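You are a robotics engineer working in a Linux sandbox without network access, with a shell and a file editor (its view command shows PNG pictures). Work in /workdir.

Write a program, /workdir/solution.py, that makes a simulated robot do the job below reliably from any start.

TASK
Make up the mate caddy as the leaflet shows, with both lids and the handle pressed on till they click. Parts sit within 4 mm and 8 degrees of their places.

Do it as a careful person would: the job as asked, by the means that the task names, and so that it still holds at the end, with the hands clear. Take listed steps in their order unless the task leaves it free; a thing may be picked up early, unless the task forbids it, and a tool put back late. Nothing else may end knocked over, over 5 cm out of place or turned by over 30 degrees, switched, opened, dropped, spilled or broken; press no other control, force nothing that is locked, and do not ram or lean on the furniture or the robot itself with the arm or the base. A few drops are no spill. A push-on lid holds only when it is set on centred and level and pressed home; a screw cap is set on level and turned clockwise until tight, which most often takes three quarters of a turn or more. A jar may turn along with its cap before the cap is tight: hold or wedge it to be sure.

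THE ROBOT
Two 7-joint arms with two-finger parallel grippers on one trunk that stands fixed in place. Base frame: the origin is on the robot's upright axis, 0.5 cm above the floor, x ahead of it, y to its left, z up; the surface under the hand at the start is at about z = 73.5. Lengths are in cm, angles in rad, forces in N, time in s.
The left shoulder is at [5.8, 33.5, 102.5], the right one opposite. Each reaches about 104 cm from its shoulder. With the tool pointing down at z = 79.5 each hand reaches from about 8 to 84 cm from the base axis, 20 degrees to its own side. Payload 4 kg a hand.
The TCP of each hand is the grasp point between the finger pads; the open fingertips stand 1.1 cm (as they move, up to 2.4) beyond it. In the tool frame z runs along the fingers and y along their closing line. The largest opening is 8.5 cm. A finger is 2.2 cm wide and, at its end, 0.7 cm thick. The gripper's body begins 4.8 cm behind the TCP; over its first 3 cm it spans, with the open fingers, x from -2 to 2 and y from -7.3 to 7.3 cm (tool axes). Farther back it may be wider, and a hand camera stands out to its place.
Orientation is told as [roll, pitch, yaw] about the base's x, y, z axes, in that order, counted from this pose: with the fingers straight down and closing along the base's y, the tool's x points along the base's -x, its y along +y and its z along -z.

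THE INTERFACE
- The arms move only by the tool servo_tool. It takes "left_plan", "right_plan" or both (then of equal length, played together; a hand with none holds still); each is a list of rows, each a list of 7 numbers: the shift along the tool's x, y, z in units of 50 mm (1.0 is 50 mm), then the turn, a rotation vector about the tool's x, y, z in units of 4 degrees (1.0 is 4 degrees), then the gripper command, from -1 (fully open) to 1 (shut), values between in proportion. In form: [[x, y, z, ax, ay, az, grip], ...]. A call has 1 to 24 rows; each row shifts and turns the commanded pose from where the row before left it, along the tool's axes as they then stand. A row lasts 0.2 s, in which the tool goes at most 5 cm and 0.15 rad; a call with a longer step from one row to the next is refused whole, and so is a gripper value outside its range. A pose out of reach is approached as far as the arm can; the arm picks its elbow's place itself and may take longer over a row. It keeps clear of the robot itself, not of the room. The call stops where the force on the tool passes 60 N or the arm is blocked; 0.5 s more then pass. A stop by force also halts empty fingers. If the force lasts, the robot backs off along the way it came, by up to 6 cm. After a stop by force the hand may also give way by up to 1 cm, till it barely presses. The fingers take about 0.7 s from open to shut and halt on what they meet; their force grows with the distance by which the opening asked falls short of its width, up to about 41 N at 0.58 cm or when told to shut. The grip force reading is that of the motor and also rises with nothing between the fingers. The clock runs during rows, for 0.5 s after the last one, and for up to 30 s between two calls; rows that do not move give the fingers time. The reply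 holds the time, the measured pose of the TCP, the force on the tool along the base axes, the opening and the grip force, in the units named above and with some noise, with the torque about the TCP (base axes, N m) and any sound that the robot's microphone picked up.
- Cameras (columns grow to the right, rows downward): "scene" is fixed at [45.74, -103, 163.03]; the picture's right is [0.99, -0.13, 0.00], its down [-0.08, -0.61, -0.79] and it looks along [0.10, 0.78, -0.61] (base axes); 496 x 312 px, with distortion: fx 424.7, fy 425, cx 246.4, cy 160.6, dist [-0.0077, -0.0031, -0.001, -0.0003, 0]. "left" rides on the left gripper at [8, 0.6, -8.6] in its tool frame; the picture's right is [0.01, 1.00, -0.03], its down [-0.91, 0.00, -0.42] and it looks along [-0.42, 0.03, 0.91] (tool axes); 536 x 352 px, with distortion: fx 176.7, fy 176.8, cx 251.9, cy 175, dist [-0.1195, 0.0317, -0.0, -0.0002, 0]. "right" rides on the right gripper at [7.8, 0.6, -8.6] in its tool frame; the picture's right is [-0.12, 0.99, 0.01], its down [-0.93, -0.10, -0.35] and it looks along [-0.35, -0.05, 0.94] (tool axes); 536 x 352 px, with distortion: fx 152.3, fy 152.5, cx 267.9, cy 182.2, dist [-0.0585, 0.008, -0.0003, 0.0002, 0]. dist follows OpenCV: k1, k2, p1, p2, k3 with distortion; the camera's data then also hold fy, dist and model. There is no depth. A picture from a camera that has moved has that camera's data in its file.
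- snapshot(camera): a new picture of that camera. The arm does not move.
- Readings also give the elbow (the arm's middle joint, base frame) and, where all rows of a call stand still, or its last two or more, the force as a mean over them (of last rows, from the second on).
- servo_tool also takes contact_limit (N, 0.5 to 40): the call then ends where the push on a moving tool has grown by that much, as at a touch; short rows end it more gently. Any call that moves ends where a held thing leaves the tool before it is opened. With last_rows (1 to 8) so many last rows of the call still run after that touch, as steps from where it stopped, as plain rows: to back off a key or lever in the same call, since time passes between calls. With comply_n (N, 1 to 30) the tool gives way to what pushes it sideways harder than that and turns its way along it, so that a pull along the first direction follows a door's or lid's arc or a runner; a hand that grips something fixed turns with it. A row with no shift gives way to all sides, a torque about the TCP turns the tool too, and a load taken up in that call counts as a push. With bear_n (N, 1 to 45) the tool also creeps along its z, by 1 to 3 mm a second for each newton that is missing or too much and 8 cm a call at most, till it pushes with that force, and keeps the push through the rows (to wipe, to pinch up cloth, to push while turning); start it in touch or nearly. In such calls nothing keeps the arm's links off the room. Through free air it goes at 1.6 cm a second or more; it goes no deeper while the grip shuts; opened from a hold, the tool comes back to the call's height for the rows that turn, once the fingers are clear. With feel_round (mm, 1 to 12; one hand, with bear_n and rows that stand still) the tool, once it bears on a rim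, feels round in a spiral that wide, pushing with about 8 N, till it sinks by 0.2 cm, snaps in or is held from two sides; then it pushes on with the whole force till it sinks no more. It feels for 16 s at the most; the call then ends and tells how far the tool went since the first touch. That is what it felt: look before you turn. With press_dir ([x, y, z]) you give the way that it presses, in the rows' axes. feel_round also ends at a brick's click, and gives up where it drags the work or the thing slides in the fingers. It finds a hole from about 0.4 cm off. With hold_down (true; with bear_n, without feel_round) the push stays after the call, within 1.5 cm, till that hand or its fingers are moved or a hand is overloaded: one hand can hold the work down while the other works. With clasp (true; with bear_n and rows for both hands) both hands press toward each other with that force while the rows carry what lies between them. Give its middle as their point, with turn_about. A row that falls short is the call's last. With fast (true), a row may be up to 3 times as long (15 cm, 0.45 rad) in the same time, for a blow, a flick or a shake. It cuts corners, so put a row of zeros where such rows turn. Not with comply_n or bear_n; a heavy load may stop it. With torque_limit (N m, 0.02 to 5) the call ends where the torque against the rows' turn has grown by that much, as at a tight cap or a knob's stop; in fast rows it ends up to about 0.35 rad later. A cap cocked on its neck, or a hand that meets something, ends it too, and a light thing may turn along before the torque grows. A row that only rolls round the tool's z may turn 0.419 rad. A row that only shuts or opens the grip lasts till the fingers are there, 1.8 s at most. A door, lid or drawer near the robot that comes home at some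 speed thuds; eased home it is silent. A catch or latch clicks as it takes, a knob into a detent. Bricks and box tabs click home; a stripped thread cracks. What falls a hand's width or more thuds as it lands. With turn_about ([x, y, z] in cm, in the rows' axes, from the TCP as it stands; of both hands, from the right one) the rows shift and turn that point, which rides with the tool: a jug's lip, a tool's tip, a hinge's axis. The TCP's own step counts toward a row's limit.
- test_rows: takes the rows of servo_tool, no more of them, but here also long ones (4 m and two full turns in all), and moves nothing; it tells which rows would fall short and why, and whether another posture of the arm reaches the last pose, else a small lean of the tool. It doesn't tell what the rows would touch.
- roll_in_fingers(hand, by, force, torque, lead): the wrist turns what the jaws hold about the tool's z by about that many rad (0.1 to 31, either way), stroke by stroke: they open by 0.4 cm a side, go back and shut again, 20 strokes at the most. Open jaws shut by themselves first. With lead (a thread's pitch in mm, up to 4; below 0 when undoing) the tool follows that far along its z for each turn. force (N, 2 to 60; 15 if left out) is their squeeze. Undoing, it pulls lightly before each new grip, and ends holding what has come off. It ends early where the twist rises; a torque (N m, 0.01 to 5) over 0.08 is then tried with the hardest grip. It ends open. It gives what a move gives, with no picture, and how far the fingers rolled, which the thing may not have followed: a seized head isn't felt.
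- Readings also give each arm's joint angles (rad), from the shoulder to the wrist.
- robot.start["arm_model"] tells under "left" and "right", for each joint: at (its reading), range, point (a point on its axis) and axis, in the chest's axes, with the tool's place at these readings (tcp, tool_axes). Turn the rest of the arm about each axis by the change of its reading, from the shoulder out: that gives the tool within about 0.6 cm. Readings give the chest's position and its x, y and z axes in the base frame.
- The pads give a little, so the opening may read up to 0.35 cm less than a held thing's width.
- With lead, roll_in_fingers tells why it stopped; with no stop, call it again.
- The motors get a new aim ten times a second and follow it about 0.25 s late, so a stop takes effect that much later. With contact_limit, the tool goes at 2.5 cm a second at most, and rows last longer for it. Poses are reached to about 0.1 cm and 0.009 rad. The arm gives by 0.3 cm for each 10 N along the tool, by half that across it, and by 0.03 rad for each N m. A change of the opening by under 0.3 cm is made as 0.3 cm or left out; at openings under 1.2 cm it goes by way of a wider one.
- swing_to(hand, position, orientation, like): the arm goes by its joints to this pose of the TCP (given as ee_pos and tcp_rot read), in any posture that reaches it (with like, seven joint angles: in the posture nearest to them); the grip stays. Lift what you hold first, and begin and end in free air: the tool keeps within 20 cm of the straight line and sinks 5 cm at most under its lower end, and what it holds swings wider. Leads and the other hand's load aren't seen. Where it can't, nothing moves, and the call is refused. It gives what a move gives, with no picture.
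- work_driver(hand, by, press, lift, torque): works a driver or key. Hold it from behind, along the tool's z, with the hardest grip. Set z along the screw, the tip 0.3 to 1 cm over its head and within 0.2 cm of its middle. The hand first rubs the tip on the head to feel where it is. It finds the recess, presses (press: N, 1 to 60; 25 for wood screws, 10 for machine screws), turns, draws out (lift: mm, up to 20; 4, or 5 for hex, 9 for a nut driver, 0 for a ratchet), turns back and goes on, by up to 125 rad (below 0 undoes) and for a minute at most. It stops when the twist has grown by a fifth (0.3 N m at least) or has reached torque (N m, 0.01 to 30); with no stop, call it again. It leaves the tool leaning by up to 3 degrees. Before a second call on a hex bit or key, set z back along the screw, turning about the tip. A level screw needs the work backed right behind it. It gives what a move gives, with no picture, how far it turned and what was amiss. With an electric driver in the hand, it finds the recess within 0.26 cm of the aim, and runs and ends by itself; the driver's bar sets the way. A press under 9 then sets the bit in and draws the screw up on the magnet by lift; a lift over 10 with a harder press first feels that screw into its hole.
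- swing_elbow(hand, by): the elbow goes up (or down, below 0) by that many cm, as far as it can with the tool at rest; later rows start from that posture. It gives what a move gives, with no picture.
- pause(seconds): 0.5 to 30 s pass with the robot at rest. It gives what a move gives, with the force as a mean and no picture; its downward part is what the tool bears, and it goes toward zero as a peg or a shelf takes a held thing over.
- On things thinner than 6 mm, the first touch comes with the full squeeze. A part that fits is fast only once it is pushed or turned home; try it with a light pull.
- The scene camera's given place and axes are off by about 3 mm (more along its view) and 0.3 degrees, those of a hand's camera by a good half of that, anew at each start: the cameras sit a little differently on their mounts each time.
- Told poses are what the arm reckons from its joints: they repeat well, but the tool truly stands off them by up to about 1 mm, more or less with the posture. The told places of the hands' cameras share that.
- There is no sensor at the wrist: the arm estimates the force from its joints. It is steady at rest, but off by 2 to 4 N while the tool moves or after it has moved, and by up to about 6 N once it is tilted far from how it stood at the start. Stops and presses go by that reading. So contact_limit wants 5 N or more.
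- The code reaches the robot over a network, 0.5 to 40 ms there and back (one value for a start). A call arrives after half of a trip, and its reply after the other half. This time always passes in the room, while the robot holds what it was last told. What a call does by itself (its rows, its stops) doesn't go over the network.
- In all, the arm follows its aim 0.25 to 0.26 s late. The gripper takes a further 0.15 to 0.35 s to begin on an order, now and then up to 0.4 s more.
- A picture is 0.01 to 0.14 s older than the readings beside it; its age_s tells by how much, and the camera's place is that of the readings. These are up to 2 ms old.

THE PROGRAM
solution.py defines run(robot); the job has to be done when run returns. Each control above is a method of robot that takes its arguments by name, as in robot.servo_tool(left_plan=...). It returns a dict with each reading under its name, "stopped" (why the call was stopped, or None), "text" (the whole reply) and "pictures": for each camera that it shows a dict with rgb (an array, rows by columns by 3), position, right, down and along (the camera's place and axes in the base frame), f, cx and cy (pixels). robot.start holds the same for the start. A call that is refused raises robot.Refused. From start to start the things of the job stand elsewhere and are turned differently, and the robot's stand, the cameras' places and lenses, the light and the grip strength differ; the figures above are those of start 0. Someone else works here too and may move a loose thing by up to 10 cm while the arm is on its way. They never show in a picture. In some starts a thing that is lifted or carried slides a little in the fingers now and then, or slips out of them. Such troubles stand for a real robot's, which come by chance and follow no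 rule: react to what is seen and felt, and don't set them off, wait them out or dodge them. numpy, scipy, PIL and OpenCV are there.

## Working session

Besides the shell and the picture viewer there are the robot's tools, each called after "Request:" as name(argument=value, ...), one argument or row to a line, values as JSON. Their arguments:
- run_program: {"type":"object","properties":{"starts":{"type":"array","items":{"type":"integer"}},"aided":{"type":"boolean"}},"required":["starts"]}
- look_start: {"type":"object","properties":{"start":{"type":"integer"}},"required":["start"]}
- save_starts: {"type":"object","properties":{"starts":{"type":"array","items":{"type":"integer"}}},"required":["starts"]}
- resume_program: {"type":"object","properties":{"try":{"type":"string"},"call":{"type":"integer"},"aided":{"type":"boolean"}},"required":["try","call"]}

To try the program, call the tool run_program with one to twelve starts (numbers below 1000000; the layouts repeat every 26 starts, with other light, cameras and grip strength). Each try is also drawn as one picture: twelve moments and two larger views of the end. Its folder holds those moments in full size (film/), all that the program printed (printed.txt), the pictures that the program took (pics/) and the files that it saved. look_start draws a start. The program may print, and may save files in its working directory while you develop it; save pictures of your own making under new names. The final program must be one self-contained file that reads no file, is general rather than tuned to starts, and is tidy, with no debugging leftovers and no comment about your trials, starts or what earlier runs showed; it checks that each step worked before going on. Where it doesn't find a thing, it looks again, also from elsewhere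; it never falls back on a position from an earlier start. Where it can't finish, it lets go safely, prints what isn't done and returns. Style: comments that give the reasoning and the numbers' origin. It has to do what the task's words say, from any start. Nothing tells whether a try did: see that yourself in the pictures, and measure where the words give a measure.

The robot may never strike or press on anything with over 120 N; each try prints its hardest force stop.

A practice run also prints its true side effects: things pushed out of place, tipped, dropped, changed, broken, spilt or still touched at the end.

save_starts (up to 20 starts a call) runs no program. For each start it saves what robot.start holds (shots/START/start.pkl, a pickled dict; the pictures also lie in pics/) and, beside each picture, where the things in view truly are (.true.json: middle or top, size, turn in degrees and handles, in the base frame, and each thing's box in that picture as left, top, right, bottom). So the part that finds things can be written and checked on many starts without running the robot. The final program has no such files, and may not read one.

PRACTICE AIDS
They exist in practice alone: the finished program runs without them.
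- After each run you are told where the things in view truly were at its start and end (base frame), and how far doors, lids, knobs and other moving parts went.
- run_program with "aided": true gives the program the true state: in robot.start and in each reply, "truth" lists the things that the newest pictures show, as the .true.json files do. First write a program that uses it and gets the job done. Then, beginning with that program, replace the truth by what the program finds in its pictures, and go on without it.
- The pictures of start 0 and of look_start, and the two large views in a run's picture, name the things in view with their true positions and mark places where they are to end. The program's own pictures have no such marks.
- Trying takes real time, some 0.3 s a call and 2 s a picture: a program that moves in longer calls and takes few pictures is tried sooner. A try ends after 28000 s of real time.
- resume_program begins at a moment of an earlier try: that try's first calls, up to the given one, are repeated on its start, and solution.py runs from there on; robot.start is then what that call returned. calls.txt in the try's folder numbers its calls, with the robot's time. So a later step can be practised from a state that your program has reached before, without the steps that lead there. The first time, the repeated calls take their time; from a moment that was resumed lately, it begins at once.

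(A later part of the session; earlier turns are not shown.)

Request:
run_program(
  starts=[28,29,30,31,32,33,8,35,36,37,38,39],
  aided=true,
)

```text
start 28: the program ran to its end; ended at 107 s after 60 calls; force stops 0; side effects: none; picture: runs/017_start28/film.png
truly, at the start (base frame, cm): mate caddy box middle [65.7, -6.4, 76.6], turned -17.0 degrees; well plate middle [73.2, 23.0, 75.0], turned -52.0 degrees; yerba tin middle [41.7, 29.8, 77.5], turned 72.0 degrees; sugar tin middle [67.7, 4.3, 77.5], turned -156.0 degrees; mate gourd middle [38.8, 12.5, 77.5], turned -110.0 degrees; bombilla middle [72.6, -38.1, 82.7], turned 78.0 degrees; yerba tin lid middle [52.7, -33.3, 75.0], turned -78.0 degrees; sugar tin lid middle [63.5, -43.1, 75.0], turned 171.0 degrees; caddy handle middle [78.4, -35.8, 83.5], turned 121.0 degrees; parts board middle [78.5, -37.7, 76.2], turned -69.0 degrees
truly, at the end (base frame, cm): mate caddy box middle [65.7, -6.4, 76.6], turned -17.0 degrees; well plate middle [73.2, 23.0, 75.0], turned -52.0 degrees; yerba tin middle [41.7, 29.8, 77.5], turned 72.0 degrees; sugar tin middle [67.7, 4.3, 77.5], turned -156.0 degrees; mate gourd middle [38.8, 12.5, 77.5], turned -110.0 degrees; bombilla middle [72.6, -38.1, 82.7], turned 78.0 degrees; yerba tin lid middle [52.7, -33.3, 75.0], turned -78.0 degrees; sugar tin lid middle [63.5, -43.1, 75.0], turned 171.0 degrees; caddy handle middle [78.4, -35.8, 83.5], turned 121.0 degrees; ribbed rest middle [73.3, 23.0, 74.4], turned -52.0 degrees; parts board middle [78.5, -37.7, 76.2], turned -69.0 degrees

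start 29: the program ran to its end; ended at 101 s after 57 calls; force stops 0; side effects: none; picture: runs/017_start29/film.png
truly, at the start (base frame, cm): mate caddy box middle [47.0, -27.2, 76.4], turned 40.0 degrees; well plate middle [66.1, -2.2, 75.6], turned -135.0 degrees; yerba tin middle [76.9, 11.6, 77.3], turned 130.0 degrees; sugar tin middle [45.6, 2.4, 77.3], turned -120.0 degrees; mate gourd middle [42.7, 11.7, 77.3], turned -69.0 degrees; bombilla middle [49.7, -57.1, 82.1], turned -66.0 degrees; yerba tin lid middle [70.8, -58.3, 74.9], turned -93.0 degrees; sugar tin lid middle [39.3, -45.6, 74.9], turned -1.0 degrees; caddy handle middle [56.0, -56.7, 82.8], turned 53.0 degrees; ribbed rest middle [65.6, -2.4, 74.4], turned -136.0 degrees
truly, at the end (base frame, cm): mate caddy box middle [47.0, -27.2, 76.4], turned 40.0 degrees; well plate middle [66.1, -2.2, 75.6], turned -135.0 degrees; yerba tin middle [76.9, 11.6, 77.3], turned 130.0 degrees; sugar tin middle [45.6, 2.4, 77.3], turned -120.0 degrees; mate gourd middle [42.7, 11.7, 77.3], turned -69.0 degrees; bombilla middle [49.7, -57.1, 82.1], turned -66.0 degrees; yerba tin lid middle [70.8, -58.3, 74.9], turned -93.0 degrees; sugar tin lid middle [39.3, -45.6, 74.9], turned -1.0 degrees; caddy handle middle [56.0, -56.7, 82.8], turned 53.0 degrees; ribbed rest middle [65.6, -2.4, 74.4], turned -136.0 degrees; parts board middle [55.2, -55.9, 76.1], turned -108.0 degrees

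start 30: the program ran to its end; ended at 94 s after 57 calls; force stops 0; side effects: none; picture: runs/017_start30/film.png
truly, at the start (base frame, cm): mate caddy box middle [61.8, 8.5, 77.3], turned -82.0 degrees; well plate middle [75.9, 29.9, 75.9], turned -87.0 degrees; yerba tin middle [39.6, 34.5, 78.2], turned 119.0 degrees; sugar tin middle [61.6, 31.6, 78.2], turned 93.0 degrees; mate gourd middle [48.1, 24.3, 78.2], turned -137.0 degrees; bombilla middle [80.1, -21.6, 83.1], turned -68.0 degrees; yerba tin lid middle [49.6, -13.7, 75.7], turned 41.0 degrees; sugar tin lid middle [50.0, -3.5, 75.7], turned -142.0 degrees; caddy handle middle [87.1, -21.7, 83.8], turned 94.0 degrees; ribbed rest middle [75.9, 29.9, 75.3], turned -87.0 degrees
truly, at the end (base frame, cm): mate caddy box middle [61.8, 8.5, 77.3], turned -82.0 degrees; well plate middle [75.9, 29.9, 75.9], turned -87.0 degrees; yerba tin middle [39.6, 34.5, 78.2], turned 119.0 degrees; sugar tin middle [61.6, 31.6, 78.2], turned 93.0 degrees; mate gourd middle [48.1, 24.3, 78.2], turned -137.0 degrees; bombilla middle [80.1, -21.6, 83.1], turned -68.0 degrees; yerba tin lid middle [49.6, -13.7, 75.7], turned 41.0 degrees; sugar tin lid middle [50.0, -3.5, 75.7], turned -142.0 degrees; caddy handle middle [87.1, -21.7, 83.8], turned 94.0 degrees; parts board middle [83.8, -23.2, 76.9], turned -89.0 degrees; ribbed rest middle [75.9, 29.9, 75.3], turned -87.0 degrees; leaflet middle [101.2, 19.3, 87.0], turned -86.0 degrees

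start 31: the program ran to its end; ended at 104 s after 60 calls; force stops 0; side effects: none; picture: runs/017_start31/film.png
truly, at the start (base frame, cm): mate caddy box middle [63.2, -17.0, 75.8], turned -103.0 degrees; well plate middle [81.3, 16.9, 75.1], turned -104.0 degrees; yerba tin middle [62.0, 15.4, 76.7], turned 140.0 degrees; sugar tin middle [44.9, -0.8, 76.7], turned -119.0 degrees; mate gourd middle [51.7, 24.2, 76.7], turned 106.0 degrees; bombilla middle [65.1, -49.5, 81.4], turned 74.0 degrees; yerba tin lid middle [52.2, -41.8, 74.4], turned 57.0 degrees; sugar tin lid middle [78.7, -12.2, 74.4], turned -83.0 degrees; caddy handle middle [72.4, -48.7, 82.1], turned 82.0 degrees; parts board middle [70.1, -48.4, 75.5], turned -98.0 degrees
truly, at the end (base frame, cm): mate caddy box middle [63.2, -17.0, 75.8], turned -103.0 degrees; well plate middle [81.3, 16.9, 75.1], turned -104.0 degrees; yerba tin middle [62.0, 15.4, 76.7], turned 140.0 degrees; sugar tin middle [44.9, -0.8, 76.7], turned -119.0 degrees; mate gourd middle [51.7, 24.2, 76.7], turned 106.0 degrees; bombilla middle [65.1, -49.5, 81.4], turned 74.0 degrees; yerba tin lid middle [52.2, -41.8, 74.4], turned 57.0 degrees; sugar tin lid middle [78.7, -12.2, 74.4], turned -83.0 degrees; caddy handle middle [72.4, -48.7, 82.1], turned 82.0 degrees; ribbed rest middle [80.8, 17.2, 74.0], turned -123.0 degrees; leaflet middle [99.6, -13.1, 86.9], turned -89.0 degrees

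start 32: the program ran to its end; ended at 112 s after 61 calls; force stops 0; side effects: none; picture: runs/017_start32/film.png
truly, at the start (base frame, cm): mate caddy box middle [74.1, -21.9, 77.2], turned 4.0 degrees; well plate middle [75.0, 8.5, 76.5], turned -84.0 degrees; yerba tin middle [56.0, -5.4, 78.1], turned 3.0 degrees; sugar tin middle [72.5, 30.3, 78.1], turned -6.0 degrees; mate gourd middle [61.8, 21.7, 78.1], turned 100.0 degrees; bombilla middle [57.7, -53.3, 82.8], turned -81.0 degrees; yerba tin lid middle [55.5, -31.4, 75.7], turned -24.0 degrees; sugar tin lid middle [56.2, -22.8, 75.7], turned -72.0 degrees; caddy handle middle [64.2, -52.2, 83.5], turned 99.0 degrees; ribbed rest middle [74.9, 8.0, 75.3], turned -99.0 degrees
truly, at the end (base frame, cm): mate caddy box middle [74.1, -21.9, 77.2], turned 4.0 degrees; well plate middle [75.0, 8.5, 76.5], turned -84.0 degrees; yerba tin middle [56.0, -5.4, 78.1], turned 3.0 degrees; sugar tin middle [72.5, 30.3, 78.1], turned -6.0 degrees; mate gourd middle [61.8, 21.7, 78.1], turned 100.0 degrees; bombilla middle [57.7, -53.3, 82.8], turned -81.0 degrees; yerba tin lid middle [55.5, -31.4, 75.7], turned -24.0 degrees; sugar tin lid middle [56.2, -22.8, 75.7], turned -72.0 degrees; caddy handle middle [64.2, -52.2, 83.5], turned 99.0 degrees; ribbed rest middle [74.9, 8.0, 75.3], turned -99.0 degrees; parts board middle [61.9, -52.6, 76.8], turned -81.0 degrees; leaflet middle [106.4, -15.9, 88.2], turned -89.0 degrees

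start 33: the program ran to its end; ended at 100 s after 58 calls; force stops 0; side effects: none; picture: runs/017_start33/film.png
truly, at the start (base frame, cm): mate caddy box middle [48.2, -23.5, 77.6], turned 155.0 degrees; well plate middle [79.0, 0.7, 76.0], turned -115.0 degrees; yerba tin middle [87.2, -6.1, 78.5], turned -126.0 degrees; sugar tin middle [57.7, -5.3, 78.5], turned -96.0 degrees; mate gourd middle [61.3, 4.2, 78.5], turned 72.0 degrees; bombilla middle [55.5, -62.9, 83.9], turned 179.0 degrees; yerba tin lid middle [43.2, -39.3, 75.9], turned -135.0 degrees; sugar tin lid middle [70.7, -41.2, 75.9], turned -160.0 degrees; caddy handle middle [62.9, -64.2, 84.7], turned 102.0 degrees; ribbed rest middle [78.0, 0.8, 75.3], turned -106.0 degrees; parts board middle [60.3, -62.6, 77.2], turned -86.0 degrees
truly, at the end (base frame, cm): mate caddy box middle [48.2, -23.5, 77.6], turned 155.0 degrees; well plate middle [79.0, 0.7, 76.0], turned -115.0 degrees; yerba tin middle [87.2, -6.1, 78.5], turned -126.0 degrees; sugar tin middle [57.7, -5.3, 78.5], turned -96.0 degrees; mate gourd middle [61.3, 4.2, 78.5], turned 72.0 degrees; bombilla middle [55.5, -62.9, 83.9], turned 179.0 degrees; yerba tin lid middle [43.2, -39.3, 75.9], turned -135.0 degrees; sugar tin lid middle [70.7, -41.2, 75.9], turned -160.0 degrees; caddy handle middle [62.9, -64.2, 84.7], turned 102.0 degrees; ribbed rest middle [78.0, 0.8, 75.3], turned -106.0 degrees

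start 8: the program ran to its end; ended at 94 s after 56 calls; force stops 0; side effects: none; picture: runs/017_start8/film.png
truly, at the start (base frame, cm): mate caddy box middle [48.9, 10.6, 77.8], turned -33.0 degrees; well plate middle [72.5, 32.4, 77.2], turned -90.0 degrees; yerba tin middle [80.4, 2.4, 78.7], turned 91.0 degrees; sugar tin middle [58.9, 40.5, 78.7], turned 109.0 degrees; mate gourd middle [36.0, 30.8, 78.7], turned 93.0 degrees; bombilla middle [60.7, -34.2, 83.5], turned -57.0 degrees; yerba tin lid middle [72.8, 11.8, 76.3], turned -2.0 degrees; sugar tin lid middle [51.1, -10.4, 76.3], turned -156.0 degrees; caddy handle middle [66.7, -31.4, 84.2], turned -65.0 degrees
truly, at the end (base frame, cm): mate caddy box middle [48.9, 10.6, 77.8], turned -33.0 degrees; well plate middle [72.5, 32.4, 77.2], turned -90.0 degrees; yerba tin middle [80.4, 2.4, 78.7], turned 91.0 degrees; sugar tin middle [58.9, 40.5, 78.7], turned 109.0 degrees; mate gourd middle [36.0, 30.8, 78.7], turned 93.0 degrees; bombilla middle [60.7, -34.2, 83.5], turned -57.0 degrees; yerba tin lid middle [72.8, 11.8, 76.3], turned -2.0 degrees; sugar tin lid middle [51.1, -10.4, 76.3], turned -156.0 degrees; caddy handle middle [66.7, -31.4, 84.2], turned -65.0 degrees; ribbed rest middle [72.3, 31.9, 75.9], turned -80.0 degrees

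start 35: the program ran to its end; ended at 104 s after 60 calls; force stops 0; side effects: none; picture: runs/017_start35/film.png
truly, at the start (base frame, cm): mate caddy box middle [56.8, 1.6, 77.6], turned 165.0 degrees; well plate middle [89.2, 26.7, 76.5], turned -112.0 degrees; yerba tin middle [56.4, 20.5, 78.5], turned -55.0 degrees; sugar tin middle [61.6, 43.7, 78.5], turned 140.0 degrees; mate gourd middle [71.1, 19.7, 78.5], turned 40.0 degrees; bombilla middle [70.0, -29.5, 83.6], turned -92.0 degrees; yerba tin lid middle [46.6, -23.8, 75.9], turned 23.0 degrees; sugar tin lid middle [81.2, -5.9, 75.9], turned 46.0 degrees; caddy handle middle [74.2, -32.6, 84.4], turned 79.0 degrees; parts board middle [74.3, -31.1, 77.1], turned -110.0 degrees
truly, at the end (base frame, cm): mate caddy box middle [56.8, 1.6, 77.6], turned 165.0 degrees; well plate middle [89.2, 26.7, 76.5], turned -112.0 degrees; yerba tin middle [56.4, 20.5, 78.5], turned -55.0 degrees; sugar tin middle [61.6, 43.7, 78.5], turned 140.0 degrees; mate gourd middle [71.1, 19.7, 78.5], turned 40.0 degrees; bombilla middle [70.0, -29.5, 83.6], turned -92.0 degrees; yerba tin lid middle [46.6, -23.8, 75.9], turned 23.0 degrees; sugar tin lid middle [81.2, -5.9, 75.9], turned 46.0 degrees; caddy handle middle [74.2, -32.6, 84.4], turned 79.0 degrees

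start 36: the program ran to its end; ended at 102 s after 60 calls; force stops 0; side effects: none; picture: runs/017_start36/film.png
truly, at the start (base frame, cm): mate caddy box middle [56.9, -1.0, 76.7], turned 177.0 degrees; well plate middle [75.0, 29.1, 75.9], turned 111.0 degrees; yerba tin middle [57.4, 18.3, 77.6], turned 77.0 degrees; sugar tin middle [49.5, 43.7, 77.6], turned -36.0 degrees; mate gourd middle [41.5, 17.4, 77.6], turned 60.0 degrees; bombilla middle [63.1, -41.8, 82.6], turned -89.0 degrees; yerba tin lid middle [41.9, -36.7, 75.1], turned 24.0 degrees; sugar tin lid middle [61.5, -14.6, 75.1], turned -54.0 degrees; caddy handle middle [69.4, -39.4, 83.3], turned 126.0 degrees; parts board middle [68.2, -37.8, 76.3], turned -71.0 degrees
truly, at the end (base frame, cm): mate caddy box middle [56.9, -1.0, 76.7], turned 177.0 degrees; well plate middle [75.0, 29.1, 75.9], turned 111.0 degrees; yerba tin middle [57.4, 18.3, 77.6], turned 77.0 degrees; sugar tin middle [49.5, 43.7, 77.6], turned -36.0 degrees; mate gourd middle [41.5, 17.4, 77.6], turned 60.0 degrees; bombilla middle [63.1, -41.8, 82.6], turned -89.0 degrees; yerba tin lid middle [41.9, -36.7, 75.1], turned 24.0 degrees; sugar tin lid middle [61.5, -14.6, 75.1], turned -54.0 degrees; caddy handle middle [69.4, -39.4, 83.3], turned 126.0 degrees

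start 37: the program ran to its end; ended at 110 s after 61 calls; force stops 0; side effects: none; picture: runs/017_start37/film.png
truly, at the start (base frame, cm): mate caddy box middle [68.1, -4.5, 76.9], turned -161.0 degrees; well plate middle [71.5, 34.0, 75.9], turned 105.0 degrees; yerba tin middle [41.4, 18.6, 77.8], turned -177.0 degrees; sugar tin middle [41.4, 29.4, 77.8], turned -135.0 degrees; mate gourd middle [72.9, 15.0, 77.8], turned 12.0 degrees; bombilla middle [62.9, -27.7, 82.8], turned -171.0 degrees; yerba tin lid middle [44.0, 9.0, 75.3], turned -139.0 degrees; sugar tin lid middle [52.0, -27.0, 75.3], turned 146.0 degrees; caddy handle middle [69.4, -29.9, 83.6], turned 105.0 degrees
truly, at the end (base frame, cm): mate caddy box middle [68.1, -4.5, 76.9], turned -161.0 degrees; well plate middle [71.5, 34.0, 75.9], turned 105.0 degrees; sugar tin middle [41.4, 29.4, 77.8], turned -135.0 degrees; mate gourd middle [72.9, 15.0, 77.8], turned 12.0 degrees; bombilla middle [62.9, -27.7, 82.8], turned -171.0 degrees; yerba tin lid middle [44.0, 9.0, 75.3], turned -139.0 degrees; sugar tin lid middle [52.0, -27.0, 75.3], turned 146.0 degrees; caddy handle middle [69.4, -29.9, 83.6], turned 105.0 degrees; parts board middle [69.2, -28.6, 76.5], turned -76.0 degrees; ribbed rest middle [70.9, 34.2, 74.7], turned -93.0 degrees; leaflet middle [94.9, 17.0, 87.9], turned -73.0 degrees

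start 38: the program ran to its end; ended at 105 s after 60 calls; force stops 0; side effects: none; picture: runs/017_start38/film.png
truly, at the start (base frame, cm): mate caddy box middle [57.4, 3.3, 76.1], turned 10.0 degrees; well plate middle [86.8, 20.7, 75.1], turned -107.0 degrees; yerba tin middle [65.4, 20.0, 76.9], turned -16.0 degrees; sugar tin middle [77.2, 31.9, 76.9], turned -68.0 degrees; mate gourd middle [54.7, 26.3, 76.9], turned 5.0 degrees; bombilla middle [71.9, -33.5, 81.9], turned -120.0 degrees; yerba tin lid middle [54.0, -19.6, 74.5], turned -17.0 degrees; sugar tin lid middle [62.3, -25.6, 74.5], turned 70.0 degrees; caddy handle middle [78.3, -35.5, 82.7], turned 72.0 degrees; parts board middle [76.3, -33.7, 75.7], turned -92.0 degrees
truly, at the end (base frame, cm): mate caddy box middle [57.4, 3.3, 76.1], turned 10.0 degrees; well plate middle [86.8, 20.7, 75.1], turned -107.0 degrees; yerba tin middle [65.4, 20.0, 76.9], turned -16.0 degrees; sugar tin middle [77.2, 31.9, 76.9], turned -68.0 degrees; mate gourd middle [54.7, 26.3, 76.9], turned 5.0 degrees; bombilla middle [71.9, -33.5, 81.9], turned -120.0 degrees; yerba tin lid middle [54.0, -19.6, 74.5], turned -17.0 degrees; sugar tin lid middle [62.3, -25.6, 74.5], turned 70.0 degrees; caddy handle middle [78.3, -35.5, 82.7], turned 72.0 degrees

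start 39: the program ran to its end; ended at 100 s after 59 calls; force stops 0; side effects: none; picture: runs/017_start39/film.png
truly, at the start (base frame, cm): mate caddy box middle [56.8, -13.2, 77.4], turned -140.0 degrees; well plate middle [85.0, 5.3, 75.9], turned -107.0 degrees; yerba tin middle [53.6, 2.3, 78.3], turned 129.0 degrees; sugar tin middle [71.5, 21.2, 78.3], turned 28.0 degrees; mate gourd middle [81.0, -12.7, 78.3], turned 74.0 degrees; bombilla middle [50.7, -60.9, 83.3], turned -162.0 degrees; yerba tin lid middle [73.6, -29.8, 75.8], turned 120.0 degrees; sugar tin lid middle [63.6, -37.7, 75.8], turned -87.0 degrees; caddy handle middle [57.8, -59.3, 84.0], turned 76.0 degrees; parts board middle [56.3, -60.5, 77.0], turned -106.0 degrees
truly, at the end (base frame, cm): mate caddy box middle [56.8, -13.2, 77.4], turned -140.0 degrees; well plate middle [85.0, 5.3, 75.9], turned -107.0 degrees; yerba tin middle [53.6, 2.3, 78.3], turned 129.0 degrees; sugar tin middle [71.5, 21.2, 78.3], turned 28.0 degrees; mate gourd middle [81.0, -12.7, 78.3], turned 74.0 degrees; bombilla middle [50.7, -60.9, 83.3], turned -162.0 degrees; yerba tin lid middle [73.6, -29.8, 75.8], turned 120.0 degrees; sugar tin lid middle [63.6, -37.7, 75.8], turned -87.0 degrees; caddy handle middle [57.8, -59.3, 84.0], turned 76.0 degrees; ribbed rest middle [85.0, 5.3, 75.4], turned -107.0 degrees
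```

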